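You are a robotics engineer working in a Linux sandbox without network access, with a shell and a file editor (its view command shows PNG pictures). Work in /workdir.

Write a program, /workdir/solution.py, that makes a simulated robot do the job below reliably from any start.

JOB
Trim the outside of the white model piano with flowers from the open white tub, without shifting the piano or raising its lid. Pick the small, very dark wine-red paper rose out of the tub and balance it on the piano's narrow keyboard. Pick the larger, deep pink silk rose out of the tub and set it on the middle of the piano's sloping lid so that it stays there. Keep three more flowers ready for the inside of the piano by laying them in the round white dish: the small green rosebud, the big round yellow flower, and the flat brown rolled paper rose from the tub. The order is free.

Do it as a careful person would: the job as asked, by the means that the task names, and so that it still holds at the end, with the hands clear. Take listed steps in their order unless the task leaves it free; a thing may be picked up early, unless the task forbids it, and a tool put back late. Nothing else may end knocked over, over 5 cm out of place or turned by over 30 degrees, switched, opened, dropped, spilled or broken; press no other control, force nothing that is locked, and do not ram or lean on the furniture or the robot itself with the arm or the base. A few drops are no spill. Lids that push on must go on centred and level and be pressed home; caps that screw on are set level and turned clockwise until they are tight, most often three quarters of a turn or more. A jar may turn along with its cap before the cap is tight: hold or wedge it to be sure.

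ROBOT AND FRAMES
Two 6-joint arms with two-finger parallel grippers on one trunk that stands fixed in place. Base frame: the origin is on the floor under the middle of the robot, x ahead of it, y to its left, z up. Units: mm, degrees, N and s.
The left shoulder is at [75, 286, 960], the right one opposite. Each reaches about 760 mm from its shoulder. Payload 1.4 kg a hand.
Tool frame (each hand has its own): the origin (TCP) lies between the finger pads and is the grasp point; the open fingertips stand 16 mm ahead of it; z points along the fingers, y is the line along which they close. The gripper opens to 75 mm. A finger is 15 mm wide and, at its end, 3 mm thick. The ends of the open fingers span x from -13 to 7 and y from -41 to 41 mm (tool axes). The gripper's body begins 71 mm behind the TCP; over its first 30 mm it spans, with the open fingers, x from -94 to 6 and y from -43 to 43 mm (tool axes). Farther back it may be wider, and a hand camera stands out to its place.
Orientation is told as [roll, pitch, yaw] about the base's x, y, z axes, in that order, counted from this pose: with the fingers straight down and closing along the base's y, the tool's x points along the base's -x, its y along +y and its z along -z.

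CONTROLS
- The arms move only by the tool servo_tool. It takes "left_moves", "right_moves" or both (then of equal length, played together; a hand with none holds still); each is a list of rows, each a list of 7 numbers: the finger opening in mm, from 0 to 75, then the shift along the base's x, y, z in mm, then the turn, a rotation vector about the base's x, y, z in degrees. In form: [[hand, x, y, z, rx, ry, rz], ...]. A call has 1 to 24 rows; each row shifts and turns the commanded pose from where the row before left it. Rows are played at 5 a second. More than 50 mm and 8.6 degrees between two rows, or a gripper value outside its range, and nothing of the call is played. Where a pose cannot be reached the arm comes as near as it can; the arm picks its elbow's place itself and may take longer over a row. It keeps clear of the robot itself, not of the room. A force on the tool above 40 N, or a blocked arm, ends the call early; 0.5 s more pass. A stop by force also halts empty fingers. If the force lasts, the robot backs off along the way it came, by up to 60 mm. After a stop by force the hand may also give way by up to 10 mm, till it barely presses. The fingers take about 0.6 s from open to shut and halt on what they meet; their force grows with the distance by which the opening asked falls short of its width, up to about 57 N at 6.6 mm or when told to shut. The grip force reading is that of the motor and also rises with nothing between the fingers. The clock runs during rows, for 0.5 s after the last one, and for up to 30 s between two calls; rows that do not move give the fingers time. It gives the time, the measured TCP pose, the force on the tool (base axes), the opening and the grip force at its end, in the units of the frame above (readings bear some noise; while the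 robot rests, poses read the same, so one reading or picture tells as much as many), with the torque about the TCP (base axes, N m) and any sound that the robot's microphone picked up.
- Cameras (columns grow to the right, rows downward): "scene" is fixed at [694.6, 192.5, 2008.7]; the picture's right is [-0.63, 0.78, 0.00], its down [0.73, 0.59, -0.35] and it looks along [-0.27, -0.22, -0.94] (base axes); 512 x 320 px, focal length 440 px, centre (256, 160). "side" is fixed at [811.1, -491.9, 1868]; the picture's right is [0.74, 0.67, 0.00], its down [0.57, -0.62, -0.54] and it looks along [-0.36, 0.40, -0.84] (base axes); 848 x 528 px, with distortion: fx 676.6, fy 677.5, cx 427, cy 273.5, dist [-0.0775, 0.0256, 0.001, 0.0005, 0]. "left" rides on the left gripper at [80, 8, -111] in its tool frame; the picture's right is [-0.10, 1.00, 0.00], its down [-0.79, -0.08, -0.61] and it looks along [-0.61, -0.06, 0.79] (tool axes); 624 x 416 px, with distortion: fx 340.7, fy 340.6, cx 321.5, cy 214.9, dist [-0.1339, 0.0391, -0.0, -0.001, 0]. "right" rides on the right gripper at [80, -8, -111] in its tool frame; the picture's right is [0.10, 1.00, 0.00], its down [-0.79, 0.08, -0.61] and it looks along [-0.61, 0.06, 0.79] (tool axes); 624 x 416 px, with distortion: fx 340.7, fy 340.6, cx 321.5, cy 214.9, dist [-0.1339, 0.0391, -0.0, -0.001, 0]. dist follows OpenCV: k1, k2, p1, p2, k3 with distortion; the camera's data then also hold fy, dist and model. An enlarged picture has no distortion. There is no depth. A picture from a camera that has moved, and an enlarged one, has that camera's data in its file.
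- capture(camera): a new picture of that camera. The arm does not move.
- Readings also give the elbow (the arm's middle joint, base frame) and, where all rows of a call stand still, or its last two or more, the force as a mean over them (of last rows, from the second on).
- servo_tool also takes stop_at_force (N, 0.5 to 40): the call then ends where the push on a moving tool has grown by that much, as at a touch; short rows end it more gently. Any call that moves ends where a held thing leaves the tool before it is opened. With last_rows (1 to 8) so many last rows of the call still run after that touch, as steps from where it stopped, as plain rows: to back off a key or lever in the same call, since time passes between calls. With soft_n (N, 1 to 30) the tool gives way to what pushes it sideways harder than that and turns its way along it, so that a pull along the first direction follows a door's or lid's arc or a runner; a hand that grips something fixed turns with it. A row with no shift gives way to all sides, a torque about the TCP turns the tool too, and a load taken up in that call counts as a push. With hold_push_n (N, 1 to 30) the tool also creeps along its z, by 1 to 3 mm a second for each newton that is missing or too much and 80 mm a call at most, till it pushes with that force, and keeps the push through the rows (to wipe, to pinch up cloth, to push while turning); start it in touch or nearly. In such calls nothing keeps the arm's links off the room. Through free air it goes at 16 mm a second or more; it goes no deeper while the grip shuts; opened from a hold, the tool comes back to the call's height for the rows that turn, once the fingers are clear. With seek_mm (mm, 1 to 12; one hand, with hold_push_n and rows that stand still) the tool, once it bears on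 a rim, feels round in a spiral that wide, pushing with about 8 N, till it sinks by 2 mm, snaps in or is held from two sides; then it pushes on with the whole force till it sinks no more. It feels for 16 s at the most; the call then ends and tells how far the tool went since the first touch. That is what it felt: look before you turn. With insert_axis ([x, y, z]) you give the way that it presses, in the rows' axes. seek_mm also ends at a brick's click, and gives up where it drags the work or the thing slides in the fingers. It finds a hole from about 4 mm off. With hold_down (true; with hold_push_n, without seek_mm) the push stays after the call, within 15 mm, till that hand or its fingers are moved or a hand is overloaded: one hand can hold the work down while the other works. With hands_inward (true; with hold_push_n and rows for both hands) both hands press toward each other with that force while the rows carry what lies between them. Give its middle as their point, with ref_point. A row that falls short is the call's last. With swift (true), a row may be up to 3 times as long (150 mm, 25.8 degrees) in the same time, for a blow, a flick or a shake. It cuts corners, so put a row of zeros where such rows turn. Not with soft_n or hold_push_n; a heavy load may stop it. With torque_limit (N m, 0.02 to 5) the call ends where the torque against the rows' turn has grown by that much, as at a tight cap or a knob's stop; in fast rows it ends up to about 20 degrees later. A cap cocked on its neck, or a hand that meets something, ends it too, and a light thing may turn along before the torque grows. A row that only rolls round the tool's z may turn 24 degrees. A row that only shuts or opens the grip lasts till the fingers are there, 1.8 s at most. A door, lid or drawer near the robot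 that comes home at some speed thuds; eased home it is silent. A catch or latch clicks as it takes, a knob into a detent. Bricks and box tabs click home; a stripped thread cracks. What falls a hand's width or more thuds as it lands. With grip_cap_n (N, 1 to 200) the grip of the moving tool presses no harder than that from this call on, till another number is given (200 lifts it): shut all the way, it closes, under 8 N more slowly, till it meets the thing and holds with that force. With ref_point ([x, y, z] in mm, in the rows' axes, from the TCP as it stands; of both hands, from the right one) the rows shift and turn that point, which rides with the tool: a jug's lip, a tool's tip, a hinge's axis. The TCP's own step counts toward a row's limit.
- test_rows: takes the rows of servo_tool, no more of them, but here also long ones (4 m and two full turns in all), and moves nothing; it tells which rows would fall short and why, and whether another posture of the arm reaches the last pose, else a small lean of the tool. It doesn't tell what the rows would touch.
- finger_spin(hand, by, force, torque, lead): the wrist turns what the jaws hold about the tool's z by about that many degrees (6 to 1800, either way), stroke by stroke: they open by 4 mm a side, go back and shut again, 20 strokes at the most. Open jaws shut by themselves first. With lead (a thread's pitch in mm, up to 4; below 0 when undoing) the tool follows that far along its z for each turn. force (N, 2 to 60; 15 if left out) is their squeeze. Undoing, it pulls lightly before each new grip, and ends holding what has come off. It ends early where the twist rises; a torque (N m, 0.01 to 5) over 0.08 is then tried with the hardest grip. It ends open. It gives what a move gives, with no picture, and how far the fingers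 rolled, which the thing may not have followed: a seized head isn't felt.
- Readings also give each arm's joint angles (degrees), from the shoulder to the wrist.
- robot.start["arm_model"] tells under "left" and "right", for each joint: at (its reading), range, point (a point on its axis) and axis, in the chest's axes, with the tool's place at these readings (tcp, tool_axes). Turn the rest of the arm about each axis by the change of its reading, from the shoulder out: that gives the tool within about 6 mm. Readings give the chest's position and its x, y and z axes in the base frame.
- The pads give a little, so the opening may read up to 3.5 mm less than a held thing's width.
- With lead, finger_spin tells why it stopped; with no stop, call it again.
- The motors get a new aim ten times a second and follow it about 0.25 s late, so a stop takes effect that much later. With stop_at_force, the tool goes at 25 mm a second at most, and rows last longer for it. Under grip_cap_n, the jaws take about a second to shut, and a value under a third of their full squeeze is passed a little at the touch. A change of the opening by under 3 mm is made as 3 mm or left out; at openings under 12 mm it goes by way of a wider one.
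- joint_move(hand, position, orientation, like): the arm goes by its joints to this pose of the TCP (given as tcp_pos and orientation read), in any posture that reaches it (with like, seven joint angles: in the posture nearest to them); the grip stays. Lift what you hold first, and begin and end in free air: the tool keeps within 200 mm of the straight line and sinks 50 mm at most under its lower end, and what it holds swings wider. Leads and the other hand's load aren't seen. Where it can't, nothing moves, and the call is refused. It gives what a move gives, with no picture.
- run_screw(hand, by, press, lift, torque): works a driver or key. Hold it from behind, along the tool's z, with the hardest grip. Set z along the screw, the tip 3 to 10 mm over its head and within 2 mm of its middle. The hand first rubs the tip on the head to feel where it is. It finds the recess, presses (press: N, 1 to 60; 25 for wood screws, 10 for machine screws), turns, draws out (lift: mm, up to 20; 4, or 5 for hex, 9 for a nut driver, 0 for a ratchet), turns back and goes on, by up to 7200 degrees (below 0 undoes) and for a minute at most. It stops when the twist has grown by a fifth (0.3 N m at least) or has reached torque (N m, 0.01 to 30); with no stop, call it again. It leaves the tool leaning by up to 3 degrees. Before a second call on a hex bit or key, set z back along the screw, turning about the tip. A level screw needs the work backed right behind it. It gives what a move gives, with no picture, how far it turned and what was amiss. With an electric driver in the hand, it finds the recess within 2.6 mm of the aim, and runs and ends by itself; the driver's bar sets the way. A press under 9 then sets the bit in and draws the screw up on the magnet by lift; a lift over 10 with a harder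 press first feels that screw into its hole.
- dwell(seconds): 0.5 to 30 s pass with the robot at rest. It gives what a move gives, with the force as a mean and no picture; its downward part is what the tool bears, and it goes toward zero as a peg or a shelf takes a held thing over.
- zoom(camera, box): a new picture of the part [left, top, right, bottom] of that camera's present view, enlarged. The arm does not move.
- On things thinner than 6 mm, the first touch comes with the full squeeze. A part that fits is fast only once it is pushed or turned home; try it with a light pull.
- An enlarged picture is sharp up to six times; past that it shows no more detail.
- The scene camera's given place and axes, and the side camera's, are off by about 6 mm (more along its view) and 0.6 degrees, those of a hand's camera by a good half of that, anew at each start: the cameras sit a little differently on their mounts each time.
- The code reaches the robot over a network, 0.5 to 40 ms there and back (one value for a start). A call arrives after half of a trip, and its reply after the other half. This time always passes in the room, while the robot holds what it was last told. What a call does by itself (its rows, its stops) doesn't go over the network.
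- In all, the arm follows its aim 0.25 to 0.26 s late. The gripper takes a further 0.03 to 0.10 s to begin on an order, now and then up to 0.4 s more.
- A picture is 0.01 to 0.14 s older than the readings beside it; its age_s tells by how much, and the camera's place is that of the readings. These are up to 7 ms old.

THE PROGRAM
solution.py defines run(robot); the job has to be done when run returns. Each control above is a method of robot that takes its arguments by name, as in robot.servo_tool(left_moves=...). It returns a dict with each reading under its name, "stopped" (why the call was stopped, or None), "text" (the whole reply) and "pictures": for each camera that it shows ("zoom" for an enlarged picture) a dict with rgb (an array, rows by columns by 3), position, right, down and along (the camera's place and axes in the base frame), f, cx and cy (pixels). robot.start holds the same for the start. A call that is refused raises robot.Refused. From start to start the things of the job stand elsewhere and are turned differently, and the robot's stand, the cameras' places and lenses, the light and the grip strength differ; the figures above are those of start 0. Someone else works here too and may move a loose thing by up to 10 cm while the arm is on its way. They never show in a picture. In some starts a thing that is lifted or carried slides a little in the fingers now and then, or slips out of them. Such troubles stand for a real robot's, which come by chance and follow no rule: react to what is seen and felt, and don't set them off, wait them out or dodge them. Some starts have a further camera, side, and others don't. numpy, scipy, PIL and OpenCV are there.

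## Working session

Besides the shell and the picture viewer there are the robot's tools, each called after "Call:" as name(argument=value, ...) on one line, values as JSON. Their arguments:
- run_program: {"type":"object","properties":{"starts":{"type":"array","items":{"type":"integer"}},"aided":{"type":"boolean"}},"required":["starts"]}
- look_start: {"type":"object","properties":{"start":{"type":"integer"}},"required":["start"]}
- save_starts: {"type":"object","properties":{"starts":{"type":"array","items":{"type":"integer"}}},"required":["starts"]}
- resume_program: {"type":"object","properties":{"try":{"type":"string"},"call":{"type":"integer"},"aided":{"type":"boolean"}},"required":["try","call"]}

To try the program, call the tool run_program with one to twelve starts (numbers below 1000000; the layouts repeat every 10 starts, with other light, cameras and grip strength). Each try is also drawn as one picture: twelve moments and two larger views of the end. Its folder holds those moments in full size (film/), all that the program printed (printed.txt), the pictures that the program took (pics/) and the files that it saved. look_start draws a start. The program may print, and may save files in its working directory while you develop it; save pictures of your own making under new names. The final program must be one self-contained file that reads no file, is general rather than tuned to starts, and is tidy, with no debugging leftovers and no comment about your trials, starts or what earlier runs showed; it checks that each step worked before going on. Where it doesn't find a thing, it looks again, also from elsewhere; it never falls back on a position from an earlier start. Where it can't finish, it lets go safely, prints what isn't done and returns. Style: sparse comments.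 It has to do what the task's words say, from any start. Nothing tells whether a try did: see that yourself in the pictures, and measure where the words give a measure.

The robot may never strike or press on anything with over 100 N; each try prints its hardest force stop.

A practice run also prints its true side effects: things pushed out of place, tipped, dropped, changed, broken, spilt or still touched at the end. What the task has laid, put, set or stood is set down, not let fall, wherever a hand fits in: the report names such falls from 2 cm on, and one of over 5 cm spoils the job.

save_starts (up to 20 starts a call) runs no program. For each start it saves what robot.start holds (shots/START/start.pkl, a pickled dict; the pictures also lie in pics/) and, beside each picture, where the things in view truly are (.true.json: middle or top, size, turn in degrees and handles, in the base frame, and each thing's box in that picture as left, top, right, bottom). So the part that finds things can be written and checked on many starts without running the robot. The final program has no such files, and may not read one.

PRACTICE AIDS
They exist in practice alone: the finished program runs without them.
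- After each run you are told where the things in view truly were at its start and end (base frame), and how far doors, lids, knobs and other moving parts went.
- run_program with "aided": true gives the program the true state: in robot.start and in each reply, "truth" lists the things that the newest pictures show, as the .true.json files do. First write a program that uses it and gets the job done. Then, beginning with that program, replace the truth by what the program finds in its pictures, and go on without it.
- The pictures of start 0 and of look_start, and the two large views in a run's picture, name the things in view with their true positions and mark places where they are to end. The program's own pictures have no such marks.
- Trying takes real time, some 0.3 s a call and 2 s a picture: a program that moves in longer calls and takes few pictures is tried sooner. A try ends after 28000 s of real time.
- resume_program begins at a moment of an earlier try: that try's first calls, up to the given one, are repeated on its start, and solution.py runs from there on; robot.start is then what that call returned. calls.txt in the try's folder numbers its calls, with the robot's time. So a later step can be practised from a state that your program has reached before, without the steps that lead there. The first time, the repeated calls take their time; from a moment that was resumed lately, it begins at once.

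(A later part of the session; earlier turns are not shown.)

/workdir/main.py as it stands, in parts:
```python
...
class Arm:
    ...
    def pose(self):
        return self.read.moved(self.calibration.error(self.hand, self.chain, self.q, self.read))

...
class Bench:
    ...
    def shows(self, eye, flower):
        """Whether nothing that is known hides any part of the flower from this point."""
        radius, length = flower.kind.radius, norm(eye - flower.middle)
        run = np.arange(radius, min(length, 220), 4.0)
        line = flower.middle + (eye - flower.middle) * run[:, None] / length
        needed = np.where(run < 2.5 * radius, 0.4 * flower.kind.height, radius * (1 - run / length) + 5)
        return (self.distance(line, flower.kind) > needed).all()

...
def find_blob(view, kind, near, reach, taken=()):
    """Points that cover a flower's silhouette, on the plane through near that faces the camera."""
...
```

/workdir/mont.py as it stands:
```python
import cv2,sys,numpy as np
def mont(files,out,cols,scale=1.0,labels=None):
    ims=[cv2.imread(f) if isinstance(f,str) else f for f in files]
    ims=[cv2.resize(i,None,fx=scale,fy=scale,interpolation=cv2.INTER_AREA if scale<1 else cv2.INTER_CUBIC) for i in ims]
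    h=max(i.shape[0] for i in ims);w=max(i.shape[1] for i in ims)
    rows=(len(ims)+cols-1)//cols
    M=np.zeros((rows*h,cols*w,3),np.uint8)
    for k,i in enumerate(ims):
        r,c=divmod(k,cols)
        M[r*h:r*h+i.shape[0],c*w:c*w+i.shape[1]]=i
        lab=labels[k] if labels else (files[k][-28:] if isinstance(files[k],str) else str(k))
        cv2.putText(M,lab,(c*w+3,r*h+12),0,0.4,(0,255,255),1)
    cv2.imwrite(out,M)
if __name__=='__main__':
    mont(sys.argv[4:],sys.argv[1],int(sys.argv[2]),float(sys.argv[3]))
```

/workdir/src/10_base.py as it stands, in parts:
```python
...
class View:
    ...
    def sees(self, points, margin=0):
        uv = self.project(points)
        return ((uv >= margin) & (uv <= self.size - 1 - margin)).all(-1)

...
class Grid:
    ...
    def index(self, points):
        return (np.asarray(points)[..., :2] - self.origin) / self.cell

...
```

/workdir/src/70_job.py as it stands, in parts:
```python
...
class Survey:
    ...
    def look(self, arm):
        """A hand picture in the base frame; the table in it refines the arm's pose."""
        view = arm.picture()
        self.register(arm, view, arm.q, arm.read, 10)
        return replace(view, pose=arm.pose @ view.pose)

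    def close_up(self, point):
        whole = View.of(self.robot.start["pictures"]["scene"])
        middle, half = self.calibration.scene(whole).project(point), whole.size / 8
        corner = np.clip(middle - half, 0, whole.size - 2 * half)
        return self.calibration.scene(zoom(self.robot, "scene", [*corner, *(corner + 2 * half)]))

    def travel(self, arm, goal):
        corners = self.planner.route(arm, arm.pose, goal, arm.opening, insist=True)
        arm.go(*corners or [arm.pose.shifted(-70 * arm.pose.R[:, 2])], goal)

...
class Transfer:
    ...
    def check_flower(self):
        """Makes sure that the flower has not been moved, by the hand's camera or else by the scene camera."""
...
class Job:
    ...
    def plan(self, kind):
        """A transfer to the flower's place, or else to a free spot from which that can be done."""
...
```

```bash
cd /workdir && cat src/70_job.py
```

```text
def sharp_scene(robot, detail):
    """The scene camera's picture of the work area, pieced together from enlargements."""
    whole = View.of(robot.capture(camera="scene")["pictures"]["scene"])
    spots = Grid.over(*WORK_AREA, 20.0).spots(TABLE_GUESS + 40)
    gain = min(6.0, 1 / (detail * whole.scale(spots.mean(0))))
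    image = cv2.resize(whole.rgb, None, fx=gain, fy=gain).astype(np.float32)
    view = View(image, whole.f * gain, (whole.centre + 0.5) * gain - 0.5, whole.pose)
    pixels, size = whole.project(spots[whole.sees(spots)]), np.ceil(whole.size / gain)
    for step in np.unique((pixels - pixels.min(0)) // (size - 4), axis=0):
        corner = np.clip(np.floor(pixels.min(0)) + step * (size - 4) - 2, 0, whole.size - size)
        tile = zoom(robot, "scene", [*corner, *(corner + size)])
        ratio = view.f / tile.f
        warp = np.c_[ratio * np.eye(2), view.centre - ratio * tile.centre]
        inner = cv2.warpAffine(np.pad(np.ones(tile.size[::-1] - 6, np.float32), 3), warp, view.size) > 0.99
        part = cv2.warpAffine(tile.rgb, warp, view.size, flags=cv2.INTER_CUBIC)[inner]
        image[inner] = part * (image[inner].mean(0) / part.mean(0))
    return view


def at(point, *angles):
    return Pose(np.array(point, float), attitude(*angles))


class Survey:
    """Finds out where the cameras, the arms and the things on the table are."""
    PARK = {"right": at([200, -450, 1000], -30), "left": at([230, 450, 1000], 30)}
    LOOKOUTS = {
        "right": [at([350, -50, 960], 0), at([440, -60, 950], 25, 10, 10), at([360, 30, 940], 40, 10, -10),
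                  at([480, -80, 950], -10, 25), at([400, 20, 935], 30, 30), at([370, -80, 930], -15, 15)],
        "left": [at([380, 200, 960], 0), at([470, 130, 960], -30, 10, 10), at([350, 60, 940], -40, 0, -10),
                 at([500, 200, 970], 10, 20), at([420, 60, 940], -10, 25), at([400, 160, 930], 15, 15)]}
    OVERLOOKS = {"right": [at([380, -110, 875], 20, -15), at([290, -130, 890], 10, -20), at([360, 0, 900], 35, 10)],
                 "left": [at([290, 110, 890], -30, -20), at([380, 190, 900], -10, -10), at([400, 50, 910], -40, 5)]}
    MIDDLE, RANGE = np.array([400.0, 30.0]), 330

    def __init__(self, robot):
        self.robot, self.calibration = robot, Calibration(TABLE_GUESS)
        self.arms = {hand: Arm(robot, hand, self.calibration) for hand in HANDS}
        self.arms["left"].other, self.arms["right"].other = self.arms["right"], self.arms["left"]
        self.bench = Bench(TABLE_GUESS)
        self.planner = Planner(self.bench)
        self.scene = self.raw_scene = self.table_map = None
        self.lost = set()

    def calibrate(self):
        for hand, arm in self.arms.items():
            arm.go(self.PARK[hand])
        self.raw_scene = sharp_scene(self.robot, 0.62)
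        self.table_map = TableMap(self.raw_scene, TABLE_GUESS)
        for hand, arm in self.arms.items():
            sights = []
            for pose in self.LOOKOUTS[hand]:
                if arm.reaches(pose):
                    arm.go(*[at([300, pose.p[1] * 2, 990], 0)] * (not sights), pose)
                    sights.append((arm.picture(), arm.q, arm.read))
            arm.go(at([300, arm.pose.p[1] * 2, 990], 0), self.PARK[hand])
            arm.mount = arm.mount.shifted(mount_error([view for view, _, _ in sights]))
            if sum(self.register(arm, replace(view, pose=arm.mount), q, read, 40) for view, q, read in sights) < 3:
                raise Trouble(f"the {hand} camera could not be located")
            trace("mount", arm.mount.p)
        self.calibration.fix_room()
        self.bench.table = self.calibration.table
        self.scene = self.calibration.scene(self.raw_scene)
        self.table_map = TableMap(self.scene, self.bench.table)

    def register(self, arm, view, q, read, search):
        tool = read.moved(self.calibration.error(arm.hand, arm.chain, q, read))
        pixels = self.table_map.match(replace(view, pose=tool @ view.pose), search)
        if pixels is None:
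            return False
        return self.calibration.update(arm.hand, arm.chain, q, read, view, self.raw_scene, *pixels)

    def look(self, arm):
        """A hand picture in the base frame; the table in it refines the arm's pose."""
        view = arm.picture()
        self.register(arm, view, arm.q, arm.read, 10)
        return replace(view, pose=arm.pose @ view.pose)

    def close_up(self, point):
        whole = View.of(self.robot.start["pictures"]["scene"])
        middle, half = self.calibration.scene(whole).project(point), whole.size / 8
        corner = np.clip(middle - half, 0, whole.size - 2 * half)
        return self.calibration.scene(zoom(self.robot, "scene", [*corner, *(corner + 2 * half)]))

    def travel(self, arm, goal):
        corners = self.planner.route(arm, arm.pose, goal, arm.opening, insist=True)
        arm.go(*corners or [arm.pose.shifted(-70 * arm.pose.R[:, 2])], goal)

    def park(self):
        for hand, arm in self.arms.items():
            if norm(arm.pose.p - self.PARK[hand].p) > 30:
                self.travel(arm, self.PARK[hand])

    def views(self):
        """The scene camera's picture, then those of the hands from several places."""
        yield self.scene
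        for hand, arm in self.arms.items():
            for pose in self.OVERLOOKS[hand]:
                if arm.reaches(pose):
                    self.travel(arm, pose)
                    yield self.look(arm)
            self.park()

    def find_thing(self, view, thing):
        fits = [fit_outline(view, thing, self.bench.places[thing])] if thing in self.bench.places else []
        if not fits or fits[0][1] < 0.65:
            fits = [fit_outline(view, thing, guess) for guess in search_outline(view, thing, self.bench.table)]
        pose, fit = max(fits, key=lambda found: found[1])
        if fit >= 0.65:
            self.bench.places[thing] = pose
        return fit >= 0.65

    def flower_near(self, view, kind, near, reach):
        for radius in (reach, 8):
            blob = find_blob(view, kind, near, radius, self.bench.flowers.values())
            if blob is None:
                return None
            near = self.bench.resting(view, view.project(blob.mean(0)), kind.height / 2)
        sizes, axes = np.linalg.eigh(np.cov(blob[:, :2].T))
        radii = kind.radius * np.clip(np.sqrt(sizes / np.sqrt(sizes.prod())), 0.9, 1.12)
        return Flower(kind, near, axes * radii ** 2 @ axes.T) if norm(near[:2] - self.MIDDLE) < self.RANGE else None

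    def find_again(self, last):
        """A flower at about the place where it was last seen or put."""
        view = self.scene
        if not self.bench.shows(view.pose.p, last) and find_blob(view, last.kind, last.middle, 8) is not None:
            return last
        return self.flower_near(view, last.kind, last.middle, 14)

    def search(self, view, kind):
        places = [(self.bench.places[TUB].p + UP * 15, 100)] * (kind in (PINK, WINE, ROLLED))
        if view is self.scene:
            places.append((lifted(self.MIDDLE, self.bench.table + 15), self.RANGE))
        else:
            spots = Grid.over([270, -230], [680, 330], 100.0).spots(self.bench.table + 15)
            places += [(spot, 72) for spot in spots[view.sees(spots)]]
        return next(filter(None, (self.flower_near(view, kind, near, reach) for near, reach in places)), None)

    def keep(self, flower):
        if flower:
            self.bench.flowers[flower.kind] = flower
        return flower is not None

    def find_all(self):
        last, self.bench.flowers, things = self.bench.flowers, {}, [PIANO, TUB, DISH]
        for view in self.views():
            things = [thing for thing in things if not self.find_thing(view, thing)]
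            if not things:
                break
        else:
            raise Trouble(f"the {things[0].name} was not found")
        kinds = [kind for kind in KINDS if kind not in last or not self.keep(self.find_again(last[kind]))]
        for view in self.views():
            kinds = [kind for kind in kinds if not self.keep(self.search(view, kind))]
            if self.lost.issuperset(kinds):
                break
            trace("searching", [kind.name for kind in kinds])
        self.lost = set(kinds)
        self.park()

    def refresh(self):
        self.park()
        self.scene = self.calibration.scene(sharp_scene(self.robot, 0.9))
        self.find_all()

    def bare_spots(self):
        """Free spots of the table between the arms, the roomiest first."""
        grid = Grid.over([230, -160], [540, 260], 2.0)
        image, valid = self.scene.top_view(grid, self.bench.table, blur(self.scene.rgb, 1.5))
        level, spots = brightness(image, 1), lifted(grid.points(), self.bench.table)
        bare = valid & (norm(chroma(image, valid)) < 0.1) & (np.abs(level - np.median(level)) < 0.45)
        bare &= self.bench.ground(spots) == self.bench.table
        room = distance_transform_edt(np.pad(bare, 1))[1:-1, 1:-1] * grid.cell
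        while room.max() > 32:
            spot = spots[np.unravel_index(room.argmax(), room.shape)]
            room[norm(spots - spot) < 50] = 0
            yield spot


class Transfer:
    """Carries out a plan, looking and feeling on the way."""

    def __init__(self, survey, plan, slack):
        self.survey, self.bench, self.plan, self.slack = survey, survey.bench, plan, slack
        self.arm, self.kind = plan.arm, plan.flower.kind
        self.middle = self.picture = None
        self.aloft = False

    def check_place(self, view, thing):
        """Makes sure that a thing has not been moved, by the part of its outline that the hand does not hide."""
        arm, pose = self.arm, self.bench.places[thing]
        edge = arm.pose.local(pose(thing.outline)) - arm.mount.p
        x, y, _ = (arm.mount.p + edge * (16 - arm.mount.p[2]) / edge[:, 2:]).T
        hidden = (x < -75) | (x < 25) & (np.abs(y) < arm.opening / 2 + 14 - 0.9 * np.minimum(x, 0))
        shown = view.sees(pose(thing.outline), 10) & ~hidden & (edge[:, 2] > 0)
        if shown.mean() > 0.15:
            _, fit = fit_outline(view, thing, pose, shown)
            trace("  check", thing.name, round(shown.mean(), 2), round(fit, 2))
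            if fit < thing.LEAST_FIT:
                raise Trouble(f"the {thing.name} is no longer where it was")

    def check_flower(self):
        """Makes sure that the flower has not been moved, by the hand's camera or else by the scene camera."""
        flower, arm, scene = self.plan.flower, self.arm, self.survey.scene
        view = self.survey.look(arm)
        if not (view.sees(flower.middle, 20) and self.bench.shows(view.pose.p, flower)):
            hand = scene.project(arm.pose(hand_shape(arm.hand, round(arm.opening))[0]))
            clear = norm(hand - scene.project(flower.middle)).min() / scene.scale(flower.middle)
            trace("  scene", round(clear / self.kind.radius, 2), self.bench.shows(scene.pose.p, flower))
            if clear < 0.7 * self.kind.radius or not self.bench.shows(scene.pose.p, flower):
                return
            view = self.survey.close_up(flower.middle)
        blob = find_blob(view, self.kind, flower.middle, 8)
        trace("  sighted", None if blob is None else view.pose.R.T @ (blob.mean(0) - flower.middle))
        if blob is None or norm(blob.mean(0) - flower.middle) > self.slack:
            raise Trouble(f"the {self.kind.name} is no longer where it was")

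    def pick(self):
        arm, flower, grasp = self.arm, self.plan.flower, self.plan.grasp
        arm.set_opening(grasp.opening)
        arm.go(*self.plan.approach)
        self.check_flower()
        try:
            just_above = 16 - grasp.middle[2] + self.kind.height / 2 + 3
            for height, within in ((grasp.rise, 3), (just_above, 2.5), (8, 3), (0, 1.5)):
                pose = grasp.pose.shifted(UP * height)
                arm.go(pose, stride=8)
                arm.settle(pose, within, 5)
                self.check_flower()
                trace("pick", height, "off", arm.pose.p - pose.p)
            arm.settle(grasp.pose, 1.5, 3)
            if not arm.grip(self.kind.squeeze):
                raise Trouble(f"the {self.kind.name} was missed")
        except Trouble:
            arm.set_opening(grasp.opening)
            arm.go(grasp.hover, stride=8)
            raise
        del self.bench.flowers[self.kind]
        self.middle, self.aloft = arm.pose.local(flower.middle) * [1, 0, 1], True
        trace("@", self.kind.name, arm.pose(self.middle), "held", self.middle, arm.opening)

    def inspect(self):
        """Takes a picture, and notes how far the flower is seen or felt to have slid down in the fingers."""
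        arm = self.arm
        if not arm.holding:
            raise Trouble(f"the {self.kind.name} slipped out of the fingers")
        view = self.survey.look(arm)
        before, self.picture = self.picture, replace(view, pose=arm.mount)
        if before:
            shift, sure = shift_between(before, self.picture, self.middle, 0.42 * (arm.opening + 4))
            across, down = facing(before, self.middle).R[:, :2], -arm.pose.R[2]
            fall = across @ across.T @ down
            seen = shift @ fall / (fall @ fall) * (sure > 0.45)
            felt = np.sqrt(arm.width ** 2 - arm.opening ** 2) / 2 if arm.width - arm.opening > 1.4 else 0
            trace("@", self.kind.name, arm.pose(self.middle), "sure", round(sure, 2), "seen", round(seen, 1), "felt", round(felt, 1), "N", arm.squeeze, arm.opening)
            if max(seen, felt) > 1.5:
                self.middle, arm.width = self.middle + down * max(seen, felt), arm.opening
        return view

    def set_down(self, setting):
        """Lowers the flower in ever shorter steps and lets go just clear of its place, so that it is never pressed."""
        arm, site = self.arm, setting.site
        spot, on_keys = setting.pose(setting.middle), site.thing is PIANO and self.kind == WINE
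        heights = (17, 10.5, 6, 3.3, 1.5) if on_keys else (14, 7, 2.5)
        for height in heights:
            view = self.inspect()
            if on_keys and height > 10:
                piano, fit = fit_keys(view, self.bench.places[PIANO])
                trace("keys", self.bench.places[PIANO].local(piano.p), round(fit, 2))
                if fit < 0.4:
                    raise Trouble("the keyboard is not where it was")
                spot = setting.pose(setting.middle) + piano.p - self.bench.places[PIANO].p
            elif site.thing and height > 10:
                self.check_place(view, site.thing)
            middle = spot + UP * height + site.away * 0.45 * (height - heights[-1])
            pose = Pose(middle - setting.pose.R @ self.middle, setting.pose.R)
            arm.go(pose, stride=4)
            arm.settle(pose, 0.3 * height + (1.6 if on_keys else 2.2), 3)
            self.aloft = not arm.holding and self.aloft
            trace("place", height, "off", arm.pose.p - pose.p)
        self.bench.flowers[self.kind] = Flower(self.kind, spot, np.eye(2) * self.kind.radius ** 2)
        arm.release(setting.opening)
        arm.go(pose.shifted(UP * 8 + site.away * 4), setting.hover.shifted(site.away * 5), stride=6)

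    def give_up(self):
        """Returns a flower that is still held to where it came from, or else lowers it where it is."""
        arm, grasp, planner = self.arm, self.plan.grasp, self.survey.planner
        with suppress(Trouble):
            if arm.holding:
                corners = planner.route(arm, arm.pose, grasp.hover, arm.opening, self.kind, self.middle, insist=True)
                arm.go(*corners or self.plan.carry[::-1], grasp.hover)
                self.set_down(grasp)
        with suppress(Trouble):
            if arm.holding:
                spot = arm.pose(self.middle)
                ground = self.bench.ground(spot + CIRCLE * self.kind.radius).max()
                arm.go(arm.pose.shifted(UP * (ground + self.kind.height / 2 + 4 - spot[2])), stride=5)
        if arm.asked == 0:
            arm.release(grasp.opening)

    def run(self):
        self.pick()
        try:
            self.inspect()
            self.arm.go(self.plan.carry[0], stride=15)
            self.inspect()
            self.arm.go(*self.plan.carry[1:], self.plan.setting.hover)
            self.set_down(self.plan.setting)
        except Exception:
            self.give_up()
            raise
        finally:
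            if self.aloft:
                self.bench.upset.add(self.kind)


class Job:
    ORDER, TRIES = (PINK, ROLLED, GREEN, YELLOW, WINE), 9
    DISH_SLOTS = {YELLOW: (14, 0, 0), GREEN: (-15, 17.5, 0), ROLLED: (-15, -17.5, 0)}

    def __init__(self, robot):
        self.survey = Survey(robot)
        self.arms, self.bench, self.planner = self.survey.arms, self.survey.bench, self.survey.planner

    def is_done(self, kind):
        if kind not in self.bench.flowers:
            return False
        x, y, z = self.bench.places[PIANO if kind in (PINK, WINE) else DISH].local(self.bench.flowers[kind].middle)
        if kind == WINE:
            return abs(x) < 65 and -24 < y < 0 and z > Piano.KEYS
        if kind == PINK:
            return abs(x + 22) < 28 and abs(y - 124) < 26
        return np.hypot(x, y) < Dish.RADIUS - 0.9 * kind.radius

    def sites(self, kind):
        piano = self.bench.places[PIANO]
        if kind == WINE:
            return [Site(Pose(piano([x, -16, Piano.KEYS]), np.eye(3)), abs(x) / 30, PIANO, -piano.R[:, 1])
                    for x in (0, -15, -30)]
        if kind == PINK:
            spot = np.array([-21.0, 120.0])
            return [Site(self.bench.footing(piano(lifted(spot, PIANO.lid_height(spot)))), 0, PIANO)]
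        dish, sites = self.bench.places[DISH].p, []
        x, y, _ = dish - self.arms["right"].chain.points[0]
        slot = dish + turn([0, 0, np.degrees(np.arctan2(y, x))]) @ self.DISH_SLOTS[kind]
        base = 0.75 * kind.radius * CIRCLE
        others = [flower for other, flower in self.bench.flowers.items() if other != kind]
        for spot in Grid.over(dish[:2] - 30, dish[:2] + 31, 3.0).spots(dish[2] + Dish.FLOOR):
            gap = min([flower.distance(spot) - kind.radius for flower in others], default=99)
            rise = self.bench.ground(spot + base).max() - spot[2]
            if norm(spot - dish) < 30:
                cost = 0.3 * norm(spot - slot) + rise + 2 * np.exp(-gap / 2)
                sites.append(Site(Pose(spot + UP * rise, np.eye(3)), cost, DISH))
        return cheapest_first(sites)[:2]

    def direct_plan(self, flower, sites):
        hands = HANDS[::-1] if flower.kind == PINK else HANDS
        return next(filter(None, (self.planner.transfer(self.arms[hand], flower, sites) for hand in hands)), None)

    def plan(self, kind):
        """A transfer to the flower's place, or else to a free spot from which that can be done."""
        flower, sites = self.bench.flowers[kind], self.sites(kind)
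        plan = self.direct_plan(flower, sites)
        for spot in islice(self.survey.bare_spots(), 0 if plan else 4):
            if self.direct_plan(replace(flower, middle=spot + UP * kind.height / 2), sites):
                plan = self.direct_plan(flower, [Site(Pose(spot, np.eye(3)))])
            if plan:
                break
        if plan is None:
            raise Trouble(f"the {kind.name} cannot be reached")
        trace("PLAN", kind.name, plan.arm.hand, plan.grasp.lean, plan.grasp.opening, "bite", 16 - plan.grasp.middle[2], round(plan.grasp.cost, 1), round(plan.setting.cost, 1), plan.setting.site.foot.p)
        return plan

    def run(self):
        self.survey.calibrate()
        self.survey.find_all()
        tries = dict.fromkeys(self.ORDER, 0)
        while True:
            due = [kind for kind in self.ORDER
                   if kind in self.bench.flowers and not self.is_done(kind) and tries[kind] < self.TRIES]
            if not due:
                return
            kind = min(due, key=lambda kind: tries[kind] // 3)
            tries[kind] += 1
            try:
                Transfer(self.survey, self.plan(kind), 5 + min(tries[kind], 6)).run()
            except Trouble as trouble:
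                print(f"{trouble}; looking again")
            self.survey.refresh()


def trace(*words):
    print(*words)


def run(robot):
    job = Job(robot)
    try:
        job.run()
    except Exception as trouble:
        print(f"stopped: {trouble}")
        with suppress(Trouble, robot.Refused):
            job.survey.park()
    undone = [kind.name for kind in Job.ORDER if not job.is_done(kind)]
    print(f"not in place: {', '.join(undone)}" if undone else "all five flowers are in place")
```

```bash
cd /workdir && cp -r src src_bak4 && python - <<'E'
p='src/70_job.py'
s=open(p).read()
a=s.index('    def close_up(self, point):'); b=s.index('    def travel(self, arm, goal):')
s=s[:a]+s[b:]
a=s.index('    def check_flower(self):'); b=s.index('        blob = find_blob(view, self.kind, flower.middle, 8)')
s=s[:a]+'''    def check_flower(self):
        """Makes sure that the flower has not been moved, where the hand's camera can see it."""
        flower, view = self.plan.flower, self.survey.look(self.arm)
        if not (view.sees(flower.middle, 20) and self.bench.shows(view.pose.p, flower)):
            return
'''+s[b:]
open(p,'w').write(s)
E
cat ex12.py; cat variants.txt; cat stub.py; cat harness.py; ls runs | tail -30; sed -n 205,240p runs/090_start117/calls.txt
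```

```text
import numpy as np
def run(robot):
    V=eval(open('/workdir/variants.txt').read());h=V['hand'];t=robot.start['clock'];out=[]
    print(robot.start[h+'_tcp_pos'],robot.start[h+'_orientation'],robot.start[h+'_opening'])
    for step in V['steps']:
        if step=='d': r=robot.dwell(seconds=0.5)
        else:
            rows,cap=step
            r=robot.servo_tool(**{h+'_moves':[[float(v) for v in (list(x)+[0]*7)[:7]] if isinstance(x,tuple) else [float(x)]+[0.]*6 for x in rows]},**({'grip_cap_n':cap} if cap else {}))
        w=[x for x in r['truth'] if 'wine' in x['name']][0]
        out.append(f"[{r['clock']-t:.1f}s {r[h+'_opening']}:{r[h+'_gripper_force']} {[int(x) for x in w['centre']]} y{w['yaw']:.0f} t{w['tilt']}{' '+str(r['heard']) if r.get('heard') else ''}{'!' if r['stopped'] else ''}]");t=r['clock']
    print(' '.join(out))
dict(hand='right',steps=[([0,0,0],1.0)]*6)
import sys; sys.path.insert(0,'/workdir')
from harness import run
import sys,pickle,time,traceback
import numpy as np
np.set_printoptions(suppress=True,precision=1,linewidth=200)
import main
SHORT={'wine-red paper rose':'wine','pink silk rose':'pink','green rosebud':'green','yellow ranunculus':'yellow','rolled paper rose':'rolled','trinket dish':'dish','flower tub':'tub','model piano':'piano'}
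class Spy:
    def __init__(s,robot,out):
        s.r=robot;s.start=robot.start;s.Refused=robot.Refused;s.n=0;s.out=out;s.T={};s.N={};s.log=[];s.kind=None;s.rng=np.random.default_rng();s.inject=eval(open('/workdir/inject.txt').read())
    def __getattr__(s,name):
        def f(**k):
            for h in ('left_moves','right_moves'):
                rows=k.get(h)
                if name=='servo_tool' and rows and s.inject.get(s.kind) and rows[0][0]==0 and np.abs(np.array(rows)[:,1:3]).sum()>60:
                    s.inject[s.kind]-=1;i=int(s.rng.uniform(0.05,0.9)*(len(rows)-3));rows=k[h]=[list(x) for x in rows]
                    rows[i][0]=rows[i+1][0]=rows[i+2][0]=60.;s.out('INJECT',s.kind,i,len(rows))
            r=getattr(s.r,name)(**k);s.n+=1
            s.log.append((name,k,{a:({c:{x:y for x,y in p.items() if x!='rgb'} for c,p in b.items()} if a=='pictures' else b) for a,b in r.items()}))
            if r.get('stopped'): s.out('STOPPED',r['stopped'])
            for a in r:
                if 'sound' in a or 'heard' in a: s.out('SOUND',r[a])
            t=r.get('truth') or []
            for x in (t.get('things',[]) if isinstance(t,dict) else t):
                n=SHORT.get(x['name'])
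                if n:
                    v=np.r_[x['centre'],x.get('yaw',0),x.get('tilt',0)]
                    s.N[n]=v
                    if n in s.T and (np.abs(v-s.T[n])>[0.9,0.9,0.9,2,2]).any(): s.out('   true',n,v.round().astype(int))
                    elif n in s.T: continue
                    s.T[n]=v
            return r
        return f
def run(robot):
    f=open('trace.txt','w');t0=time.time()
    def out(*w):
        if w[0]=='PLAN': spy.kind=w[1].split()[0]
        if w[0]=='@':
            n=[v for k,v in SHORT.items() if k.split()[0]==w[1].split()[0]][0]
            if n not in spy.N: return
            w=('  @',n,'true-est',spy.N[n][:3]-w[2],'tilt',int(spy.N[n][4]),*w[3:])
        print(spy.n,*w,file=f,flush=True)
    jobs=[];init=main.Job.__init__
    def hook(j,r): jobs.append(j);init(j,r)
    main.Job.__init__=hook
    spy=Spy(robot,out);main.trace=out
    main.print=lambda *w:(out('PRINT',*w),print(*w))
    try: main.run(spy)
    except Exception: out(traceback.format_exc());raise
    finally:
        out('real',round(time.time()-t0),'cpu',round(time.process_time()))
        pickle.dump((robot.start,spy.log),open('log.pkl','wb'))
        main.Job.__init__=init
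        j=jobs[0].survey;pickle.dump(dict(cal=j.calibration.__dict__,mount={h:a.mount for h,a in j.arms.items()}),open('job.pkl','wb'))
084_start23
085_start30
086_start30
087_start30
088_start100
088_start101
088_start102
088_start103
088_start104
088_start105
089_start102
089_start104
089_start105
089_start206
089_start207
089_start208
089_start209
089_start210
090_start110
090_start111
090_start112
090_start113
090_start114
090_start115
090_start116
090_start117
090_start118
090_start119
091_start31
092_start117
205 271.3 s zoom
206 271.4 s zoom
207 271.5 s zoom
208 280.1 s test_rows
209 281.0 s servo_tool
210 286.4 s servo_tool
211 287.5 s servo_tool
212 287.5 s zoom
213 288.7 s servo_tool
214 289.8 s servo_tool
215 289.8 s zoom
216 291.8 s servo_tool
217 291.8 s zoom
218 293.3 s servo_tool
219 293.3 s zoom
220 294.7 s servo_tool
221 294.7 s zoom
222 297.4 s servo_tool
223 299.0 s servo_tool
224 300.8 s servo_tool
225 302.9 s servo_tool
226 304.9 s servo_tool
227 306.6 s servo_tool
228 306.7 s zoom
229 308.9 s servo_tool
230 309.0 s zoom
231 312.7 s servo_tool
232 312.8 s zoom
233 315.2 s servo_tool
234 315.3 s zoom
235 317.0 s servo_tool
236 317.0 s zoom
237 318.5 s servo_tool
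238 318.5 s zoom
239 320.2 s servo_tool
240 320.2 s zoom
```

```bash
cd /workdir && cat src/60_plan.py; cat sv2.py
```

```text
@lru_cache
def hand_shape(hand, opening):
    """Points on the gripper in the tool's frame, and the share of the usual margin that each can do without."""
    points = []
    for z in (16, 12, 7, 1, -6, -14, -22, -30, -38, -46, -54):
        front = np.interp(z, [-54, -48, -38, -27, 16], [-96, -73, -53, -43, -5])
        thickness = np.interp(z, [-54, -35, -10, 16], [19, 16, 7.5, 3])
        points += [(x, side * (opening / 2 + t), z) for x in np.linspace(front, 6.5, int((6.5 - front) / 9) + 2)
                   for side in (-1, 1) for t in (0, thickness)]
    points += [(x, y, z) for x in (-96, -62, -28, 7) for y in np.linspace(-44, 44, 7) for z in (-56, -78, -101)]
    middle = 8 if hand == "left" else -8
    camera = spread([(-15, -117), (71, -117), (88.5, -104), (101, -123), (84, -138)], 9.0)
    points += [(x, middle + y, z) for x, z in camera for y in (-15, 0, 15)]
    points = np.array(points, float)
    return points, np.interp(points[:, 2], [-10, 12], [0, 4])


@dataclass
class Site:
    """Where a flower is to stand: its foot's pose, on what, and the side from which it comes in."""
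    foot: Pose
    cost: float = 0.0
    thing: object = None
    away: np.ndarray = field(default_factory=lambda: np.zeros(3))


@dataclass
class Hold:
    """A way to have the hand at a flower; middle is the flower's middle in the tool's frame."""
    cost: float
    pose: Pose
    lean: tuple
    opening: int
    middle: np.ndarray
    width: float
    site: Site
    rise: float = HOVER

    @property
    def hover(self):
        return self.pose.shifted(UP * self.rise + self.site.away * 10)


@dataclass
class Plan:
    """A transfer of one flower, with the corners of the way to it and of the way with it."""
    arm: Arm
    flower: Flower
    grasp: Hold
    setting: Hold
    approach: list = None
    carry: list = None

    @property
    def cost(self):
        tilt, roll = self.grasp.lean
        return self.grasp.cost + self.setting.cost + 0.05 * tilt + 0.1 * abs(roll)


def cheapest_first(options):
    return sorted(options, key=lambda option: option.cost)


class Planner:
    MARGIN = 3.5
    LEANS = [(tilt, roll) for tilt in range(0, 46, 5) for roll in (0, -6, 6, -12, 12)]

    def __init__(self, bench):
        self.bench = bench

    def room(self, arm, poses, opening, kind=None):
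        points, spare = hand_shape(arm.hand, round(opening))
        return (self.bench.distance(np.array([pose(points) for pose in poses]), kind) + spare).min(1)

    def holds(self, arm, flower, lean, middle, site):
        """The best hold for each heading that has room."""
        kind, (x, y, _), found = flower.kind, flower.middle - arm.chain.points[0], []
        slant = kind.height * abs(np.sin(np.radians(lean[1])))
        # A flower on its side is held across its bloom, which is its long way.
        width_cost = -0.4 if kind in self.bench.upset else 0.15
        for swing in range(-60, 61, 10):
            axes = attitude(np.degrees(np.arctan2(y, x)) + swing, *lean)
            width, options = 2 * flower.half_width(axes[:, 1]), []
            axes = site.foot.R @ axes
            pose = Pose(flower.middle - axes @ middle, axes)
            base_cost = site.cost + 0.02 * abs(swing) + width_cost * (width - 2 * kind.radius)
            for gap, gap_cost in ((7.5, 0), (4, 2)):
                opening = int(min(width + 2 * gap + slant, FULL_OPENING))
                room = self.room(arm, [pose.shifted(UP * 2 * bool(site.thing))], opening, kind)[0]
                if room > self.MARGIN:
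                    cost = base_cost + gap_cost + 40 * np.exp(-room / 2.5)
                    options.append(Hold(cost, pose, lean, opening, middle, width, site))
                if room > 7:
                    break
            found += cheapest_first(options)[:1]
        return found

    def in_sight(self, arm, flower, hold):
        """The hold, begun from high enough for the hand's camera to see the whole flower."""
        eye = hold.pose(arm.mount.p)
        for rise in np.arange(HOVER, 90, 6):
            if self.bench.shows(eye + UP * rise, flower):
                return replace(hold, rise=rise, cost=hold.cost + 0.04 * (rise - HOVER))
        return replace(hold, cost=hold.cost + 3)

    def best_in_reach(self, arm, holds):
        found = []
        for hold in cheapest_first(holds):
            if all(hold.cost < other.cost for other in found) and arm.reaches(hold.pose) and arm.reaches(hold.hover, 2):
                found.append(replace(hold, cost=hold.cost + 0.12 * max(0, 60 - arm.joints(hold.pose)[2])))
        return cheapest_first(found)[0] if found else None

    def transfer(self, arm, flower, sites):
        """The best plan by which this arm takes a flower and sets it down, as it stood, at one of the sites."""
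        kind, plans = flower.kind, []
        origin = Site(self.bench.footing(flower.middle - UP * kind.height / 2))
        deepest = kind.bite + 2 * (kind in self.bench.upset)
        for lean, shortfall in product(self.LEANS, (0, 2, 4) if kind in self.bench.upset else (0, 2)):
            middle = np.array([0.5, 0, 16 - deepest + shortfall])
            grasps = self.holds(arm, flower, lean, middle, replace(origin, cost=1.5 * shortfall))
            grasp = self.best_in_reach(arm, [self.in_sight(arm, flower, hold) for hold in grasps])
            if grasp is None:
                continue
            settings = []
            for site in sites:
                placed_flower = Flower(kind, site.foot(UP * kind.height / 2), np.eye(2) * (grasp.width / 2) ** 2)
                settings += self.holds(arm, placed_flower, lean, middle, site)
            setting = self.best_in_reach(arm, settings)
            if setting:
                plans.append(Plan(arm, flower, grasp, setting))
        for plan in cheapest_first(plans):
            grasp, setting = plan.grasp, plan.setting
            plan.approach = self.route(arm, arm.pose, grasp.hover, grasp.opening)
            plan.carry = self.carry(arm, kind, grasp, setting)
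            if plan.approach and plan.carry and arm.admits([*plan.approach, grasp.hover, grasp.pose.shifted(-8 * UP),
                                                            *plan.carry, setting.hover, setting.pose.shifted(-8 * UP)]):
                return plan
        return None

    def carry(self, arm, kind, grasp, setting):
        """From the tub to the piano the way leads over open table, not over the gap between the two."""
        start, goal, load = grasp.pose, setting.hover, (grasp.width, kind, grasp.middle)
        if setting.site.thing is PIANO and TUB.side(self.bench.places[TUB].local(start.p)) < 0:
            front = Pose(self.bench.places[PIANO]([40, -115, 80]), start.moved(start.step_to(goal) / 2).R)
            first = self.route(arm, start, front, *load)
            second = self.route(arm, front, goal, *load, margin=8 if kind == WINE else 14)
            if first and second:
                return first + second
        return self.route(arm, start, goal, *load)

    def route(self, arm, start, goal, opening, kind=None, load=None, insist=False, margin=14):
        """The corners of a low way up, over and down; load is a held flower's middle in the tool's frame."""

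        def room(poses):
            space = self.room(arm, poses, opening, kind)
            if load is not None:
                space = np.minimum(space, self.bench.distance(np.array([p(load) for p in poses]), kind) - kind.radius)
            return space.min()

        def raised(pose, z):
            outward = np.cross(pose.p - arm.chain.points[0], UP)
            for lean in range(0, 25, 6):
                corner = Pose(lifted(pose.p, max(z, pose.p[2])), turn(outward / norm(outward) * lean) @ pose.R)
                if arm.reaches(corner):
                    return corner
            return None

        def early_descent(over):
            """A flower is brought down as soon as the way is free, so that it cannot fall far."""
            for corner in over:
                low = Pose(lifted(corner.p, goal.p[2]), corner.R)
                way = between(corner, low, 10) + between(low, goal, 10)
                if room(way) > min(margin, room([goal]) - 0.5) and all(arm.reaches(pose, 1.5) for pose in way[::4]):
                    return [corner, low]
            return over[-1:]

        best = (-np.inf, None)
        for z in np.arange(50, 240, 10) + self.bench.table:
            up, down = raised(start, z), raised(goal, z)
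            if up is None or down is None:
                continue
            over, legs = [up, *between(up, down, 10)], between(start, up, 10) + between(down, goal, 10)
            slack = min(room(over) - margin, room(legs) - min(room([start, goal]), 6) + 0.5)
            if slack > (best[0] if insist else 0) and all(arm.reaches(pose, 1.5) for pose in over[::4]):
                if slack > 0:
                    return [up, *early_descent(over)] if load is not None and z > goal.p[2] + 10 else [up, down]
                best = (slack, [up, down])
        return best[1]
import sys,glob
from mont import mont
def files(r):
    calls=[int(l.split()[0]) for l in open(r+'/calls.txt') if l.split()[-1] in('zoom','capture')]
    fs=sorted((f for f in glob.glob(r+'/pics/*.png') if not f.split('/')[-1].startswith('000')),key=lambda f:int(f.split('/')[-1].split('_')[0]))
    return dict(zip(calls[::-1],fs[::-1]))
if __name__=='__main__':
    r=glob.glob(f'/workdir/runs/{sys.argv[1]}')[0];F=files(r);ns=[min(F,key=lambda c:abs(c-int(n)+.1)) for n in sys.argv[2:]]
    mont([F[n] for n in ns],'/workdir/v/a.png',3 if len(ns)>4 else 2,.62 if len(ns)>4 else .8,labels=[str(n) for n in ns])
```

```bash
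cd /workdir && cat solution.py && echo "dict(hand='right',steps=['d'])" > variants.txt && cat runs/090_start117/printed.txt; ls runs/090_start117
```

```text
import sys; sys.path.insert(0,'/workdir')
from ex12 import run
the right arm was stopped in row 9 (right hand): the held thing left the tool; the commanded pose is now the measured one; looking again
all five flowers are in place
calls.txt
film
film.png
pics
printed.txt
solution.py
```

Call:
resume_program(try="090_start117", call=222, aided=true)

```text
start 117: the program crashed; ended at 298 s after 1 calls; force stops 0; side effects: spare flower broken; spare flower is still touched; picture: runs/093_start117/film.png
truly, at the start (base frame, mm): wine-red paper rose middle [584.0, -24.0, 775.0], turned -90.0 degrees; piano keyboard top [483.0, 97.0, 821.0], turned -60.0 degrees; pink silk rose middle [510.0, -50.0, 778.0], turned -90.0 degrees; piano lid top top [592.0, 185.0, 873.0], turned -60.0 degrees; green rosebud middle [394.0, 92.0, 773.0], turned -12.0 degrees; trinket dish middle [337.0, -88.0, 772.0], turned 72.0 degrees; yellow ranunculus middle [334.0, 27.0, 775.0], turned -157.0 degrees; rolled paper rose middle [584.0, -77.0, 771.0], turned -90.0 degrees; tall support block middle [520.0, 118.0, 853.0], turned -60.0 degrees; piano lid middle [564.0, 163.0, 873.0], turned to 11.9 degrees (shut 12.0, open 96.0); model piano middle [570.0, 150.0, 808.0], turned -60.0 degrees; black tub lid middle [380.0, 310.0, 762.0], turned -90.0 degrees; flower tub middle [530.0, -50.0, 789.0], turned -90.0 degrees; tall support block middle [625.0, 179.0, 853.0], turned -60.0 degrees
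truly, at the end (base frame, mm): piano keyboard top [483.0, 97.0, 821.0], turned -60.0 degrees; pink silk rose middle [585.0, 183.0, 887.0], turned -63.0 degrees; piano lid top top [592.0, 185.0, 873.0], turned -60.0 degrees; green rosebud middle [315.0, -85.0, 781.0], turned -94.0 degrees; trinket dish middle [337.0, -88.0, 772.0], turned 72.0 degrees; yellow ranunculus middle [345.0, -70.0, 784.0], turned 159.0 degrees; rolled paper rose middle [331.0, -111.0, 776.0], turned -8.0 degrees; flower tub middle [530.0, -51.0, 789.0], turned -91.0 degrees; model piano middle [570.0, 150.0, 808.0], turned -60.0 degrees; piano lid middle [564.0, 163.0, 873.0], turned to 11.9 degrees (shut 12.0, open 96.0); tall support block middle [625.0, 179.0, 853.0], turned -60.0 degrees; art brush middle [820.0, -6.0, 765.0], turned 0.0 degrees; large wooden heart middle [759.0, 140.0, 761.0], turned -85.0 degrees; art brush middle [820.0, 22.0, 765.0], turned 0.0 degrees; art brush middle [820.0, 50.0, 765.0], turned 0.0 degrees; sponge middle [850.0, -85.0, 776.0]
truly, parts that move: piano lid turns from 12 (shut) to 96 (open) degrees: 11.9 at the start, 11.9 to 11.9 on the way, 11.9 at the end
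[582.1, -27.4, 780.5] [1.0, -44.9, 56.5] 22.8
Traceback (most recent call last):
  File "/workdir/ex12.py", line 10, in run
    w=[x for x in r['truth'] if 'wine' in x['name']][0]
      ~~~~~~~~~~~~~~~~~~~~~~~~~~~~~~~~~~~~~~~~~~~~~~^^^
IndexError: list index out of range
```

```bash
cd /workdir && cat > ex12.py <<'E'
import numpy as np,time
def run(robot):
    V=eval(open('/workdir/variants.txt').read());h=V['hand'];t=robot.start['clock'];out=[]
    print(robot.start[h+'_tcp_pos'],robot.start[h+'_orientation'],robot.start[h+'_opening'])
    time.sleep(V.get('sleep',0))
    for step in V['steps']:
        if step=='d': r=robot.dwell(seconds=0.5)
        else:
            rows,cap=step
            r=robot.servo_tool(**{h+'_moves':[[float(v) for v in (list(x)+[0]*7)[:7]] if isinstance(x,tuple) else [float(x)]+[0.]*6 for x in rows]},**({'grip_cap_n':cap} if cap else {}))
        w=[x for x in r['truth'] if 'wine' in x['name']]
        ws=f"{[int(x) for x in w[0]['centre']]} y{w[0]['yaw']:.0f} t{w[0]['tilt']}" if w else 'unseen'
        out.append(f"[{r['clock']-t:.1f}s {r[h+'_opening']}:{r[h+'_gripper_force']} {ws}{' '+str(r['heard']) if r.get('heard') else ''}{'!' if r['stopped'] else ''}]");t=r['clock']
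    print(' '.join(out))
E
echo "dict(hand='right',sleep=0.55,steps=[([0,0,0],1.0)]*3)" > variants.txt; python sv2.py 090_start117 217 219 221 228
```

```text
(no output)
```

Call:
resume_program(try="090_start117", call=221, aided=true)

```text
start 117: the program ran to its end; ended at 300 s after 3 calls; force stops 0; side effects: spare flower is still touched; picture: runs/094_start117/film.png
truly, at the start (base frame, mm): wine-red paper rose middle [584.0, -24.0, 775.0], turned -90.0 degrees; piano keyboard top [483.0, 97.0, 821.0], turned -60.0 degrees; pink silk rose middle [510.0, -50.0, 778.0], turned -90.0 degrees; piano lid top top [592.0, 185.0, 873.0], turned -60.0 degrees; green rosebud middle [394.0, 92.0, 773.0], turned -12.0 degrees; trinket dish middle [337.0, -88.0, 772.0], turned 72.0 degrees; yellow ranunculus middle [334.0, 27.0, 775.0], turned -157.0 degrees; rolled paper rose middle [584.0, -77.0, 771.0], turned -90.0 degrees; tall support block middle [520.0, 118.0, 853.0], turned -60.0 degrees; piano lid middle [564.0, 163.0, 873.0], turned to 11.9 degrees (shut 12.0, open 96.0); model piano middle [570.0, 150.0, 808.0], turned -60.0 degrees; black tub lid middle [380.0, 310.0, 762.0], turned -90.0 degrees; flower tub middle [530.0, -50.0, 789.0], turned -90.0 degrees; tall support block middle [625.0, 179.0, 853.0], turned -60.0 degrees
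truly, at the end (base frame, mm): piano keyboard top [483.0, 97.0, 821.0], turned -60.0 degrees; pink silk rose middle [585.0, 183.0, 887.0], turned -63.0 degrees; piano lid top top [592.0, 185.0, 873.0], turned -60.0 degrees; green rosebud middle [315.0, -85.0, 781.0], turned -94.0 degrees; trinket dish middle [337.0, -88.0, 772.0], turned 72.0 degrees; yellow ranunculus middle [345.0, -70.0, 784.0], turned 159.0 degrees; rolled paper rose middle [331.0, -111.0, 776.0], turned -8.0 degrees; flower tub middle [530.0, -52.0, 789.0], turned -91.0 degrees; model piano middle [570.0, 150.0, 808.0], turned -60.0 degrees; piano lid middle [564.0, 163.0, 873.0], turned to 11.9 degrees (shut 12.0, open 96.0); tall support block middle [625.0, 179.0, 853.0], turned -60.0 degrees; art brush middle [820.0, -6.0, 765.0], turned 0.0 degrees; large wooden heart middle [759.0, 140.0, 761.0], turned -85.0 degrees; art brush middle [820.0, 22.0, 765.0], turned 0.0 degrees; art brush middle [820.0, 50.0, 765.0], turned 0.0 degrees; sponge middle [850.0, -85.0, 776.0]
truly, parts that move: piano lid turns from 12 (shut) to 96 (open) degrees: 11.9 at the start, 11.9 to 11.9 on the way, 11.9 at the end
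[582.9, -28.0, 781.9] [1.0, -44.9, 56.4] 42.7
[2.7s 26.6:0.7 unseen] [1.1s 26.6:0.8 unseen] [1.1s 26.6:0.7 unseen]
```

View /workdir/v/a.png

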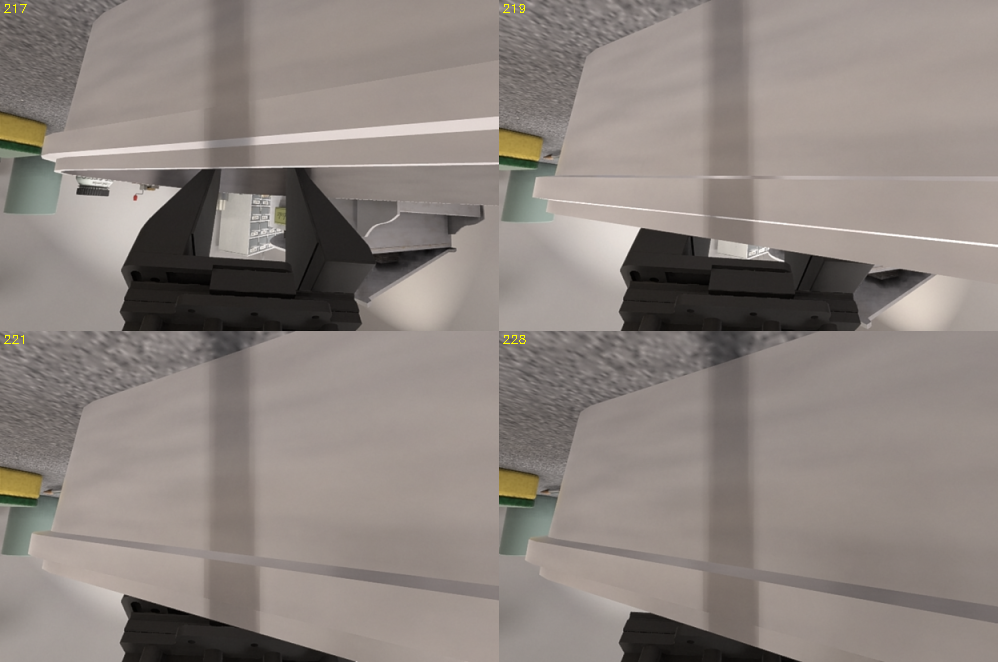

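```bash
cd /workdir && cat grips.py; python grips.py 2>&1 | tail -60
```

```text
import pickle,sys,glob,re,numpy as np
from main import *
np.set_printoptions(suppress=True,precision=1,linewidth=200)
for pat in sys.argv[1:]:
  for r in sorted(glob.glob(f'runs/{pat}*')):
    try: T=open(r+'/trace.txt').read().split('\n');s,log=pickle.load(open(r+'/log.pkl','rb'))
    except Exception: continue
    kind=None
    def wine(i):
        while i>0:
            for x in log[i][2].get('truth',[]):
                if 'wine' in x['name']: return x
            i-=1
    for l in T:
        w=l.split()
        if len(w)<2 or not w[0].isdigit(): continue
        if w[1]=='PLAN': kind=w[2][:4];hand='left' if ' left ' in l else 'right';lean=re.search(r'\(.*?\)',l).group(0);sg=[];first=True
        if w[1]=='sighted' and 'None' not in l: sg.append(float(re.findall(r'-?\d+\.\d*',l)[0]))
        if w[1]=='pick': off=np.array(re.findall(r'-?\d+\.\d*',l.split('off')[1]),float)
        if w[1]=='grip' and kind=='wine':
            n=int(w[0])-1;m=n
            while log[m][0]=='servo_tool' and log[m][1][hand+'_moves'][-1][0]==0: m-=1
            a,b=wine(m),wine(n)
            if a['centre'][2]>780 or (first and a['tilt']>5): continue
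            R=Rotation.from_euler('xyz',log[n][2][hand+'_orientation'],degrees=True).as_matrix()@FINGERS_DOWN
            d=np.subtract(b['centre'],a['centre'])@R
            print(r[5:].replace('start',''),'' if first else '  again',lean,'yaw',int(log[n][2][hand+'_orientation'][2]),'sighted',sg[:2],'off',off@R,'moved',d,'tilt',a['tilt'],b['tilt'],'dyaw',int(b['yaw']-a['yaw']),w[2],w[3]);first=False
```

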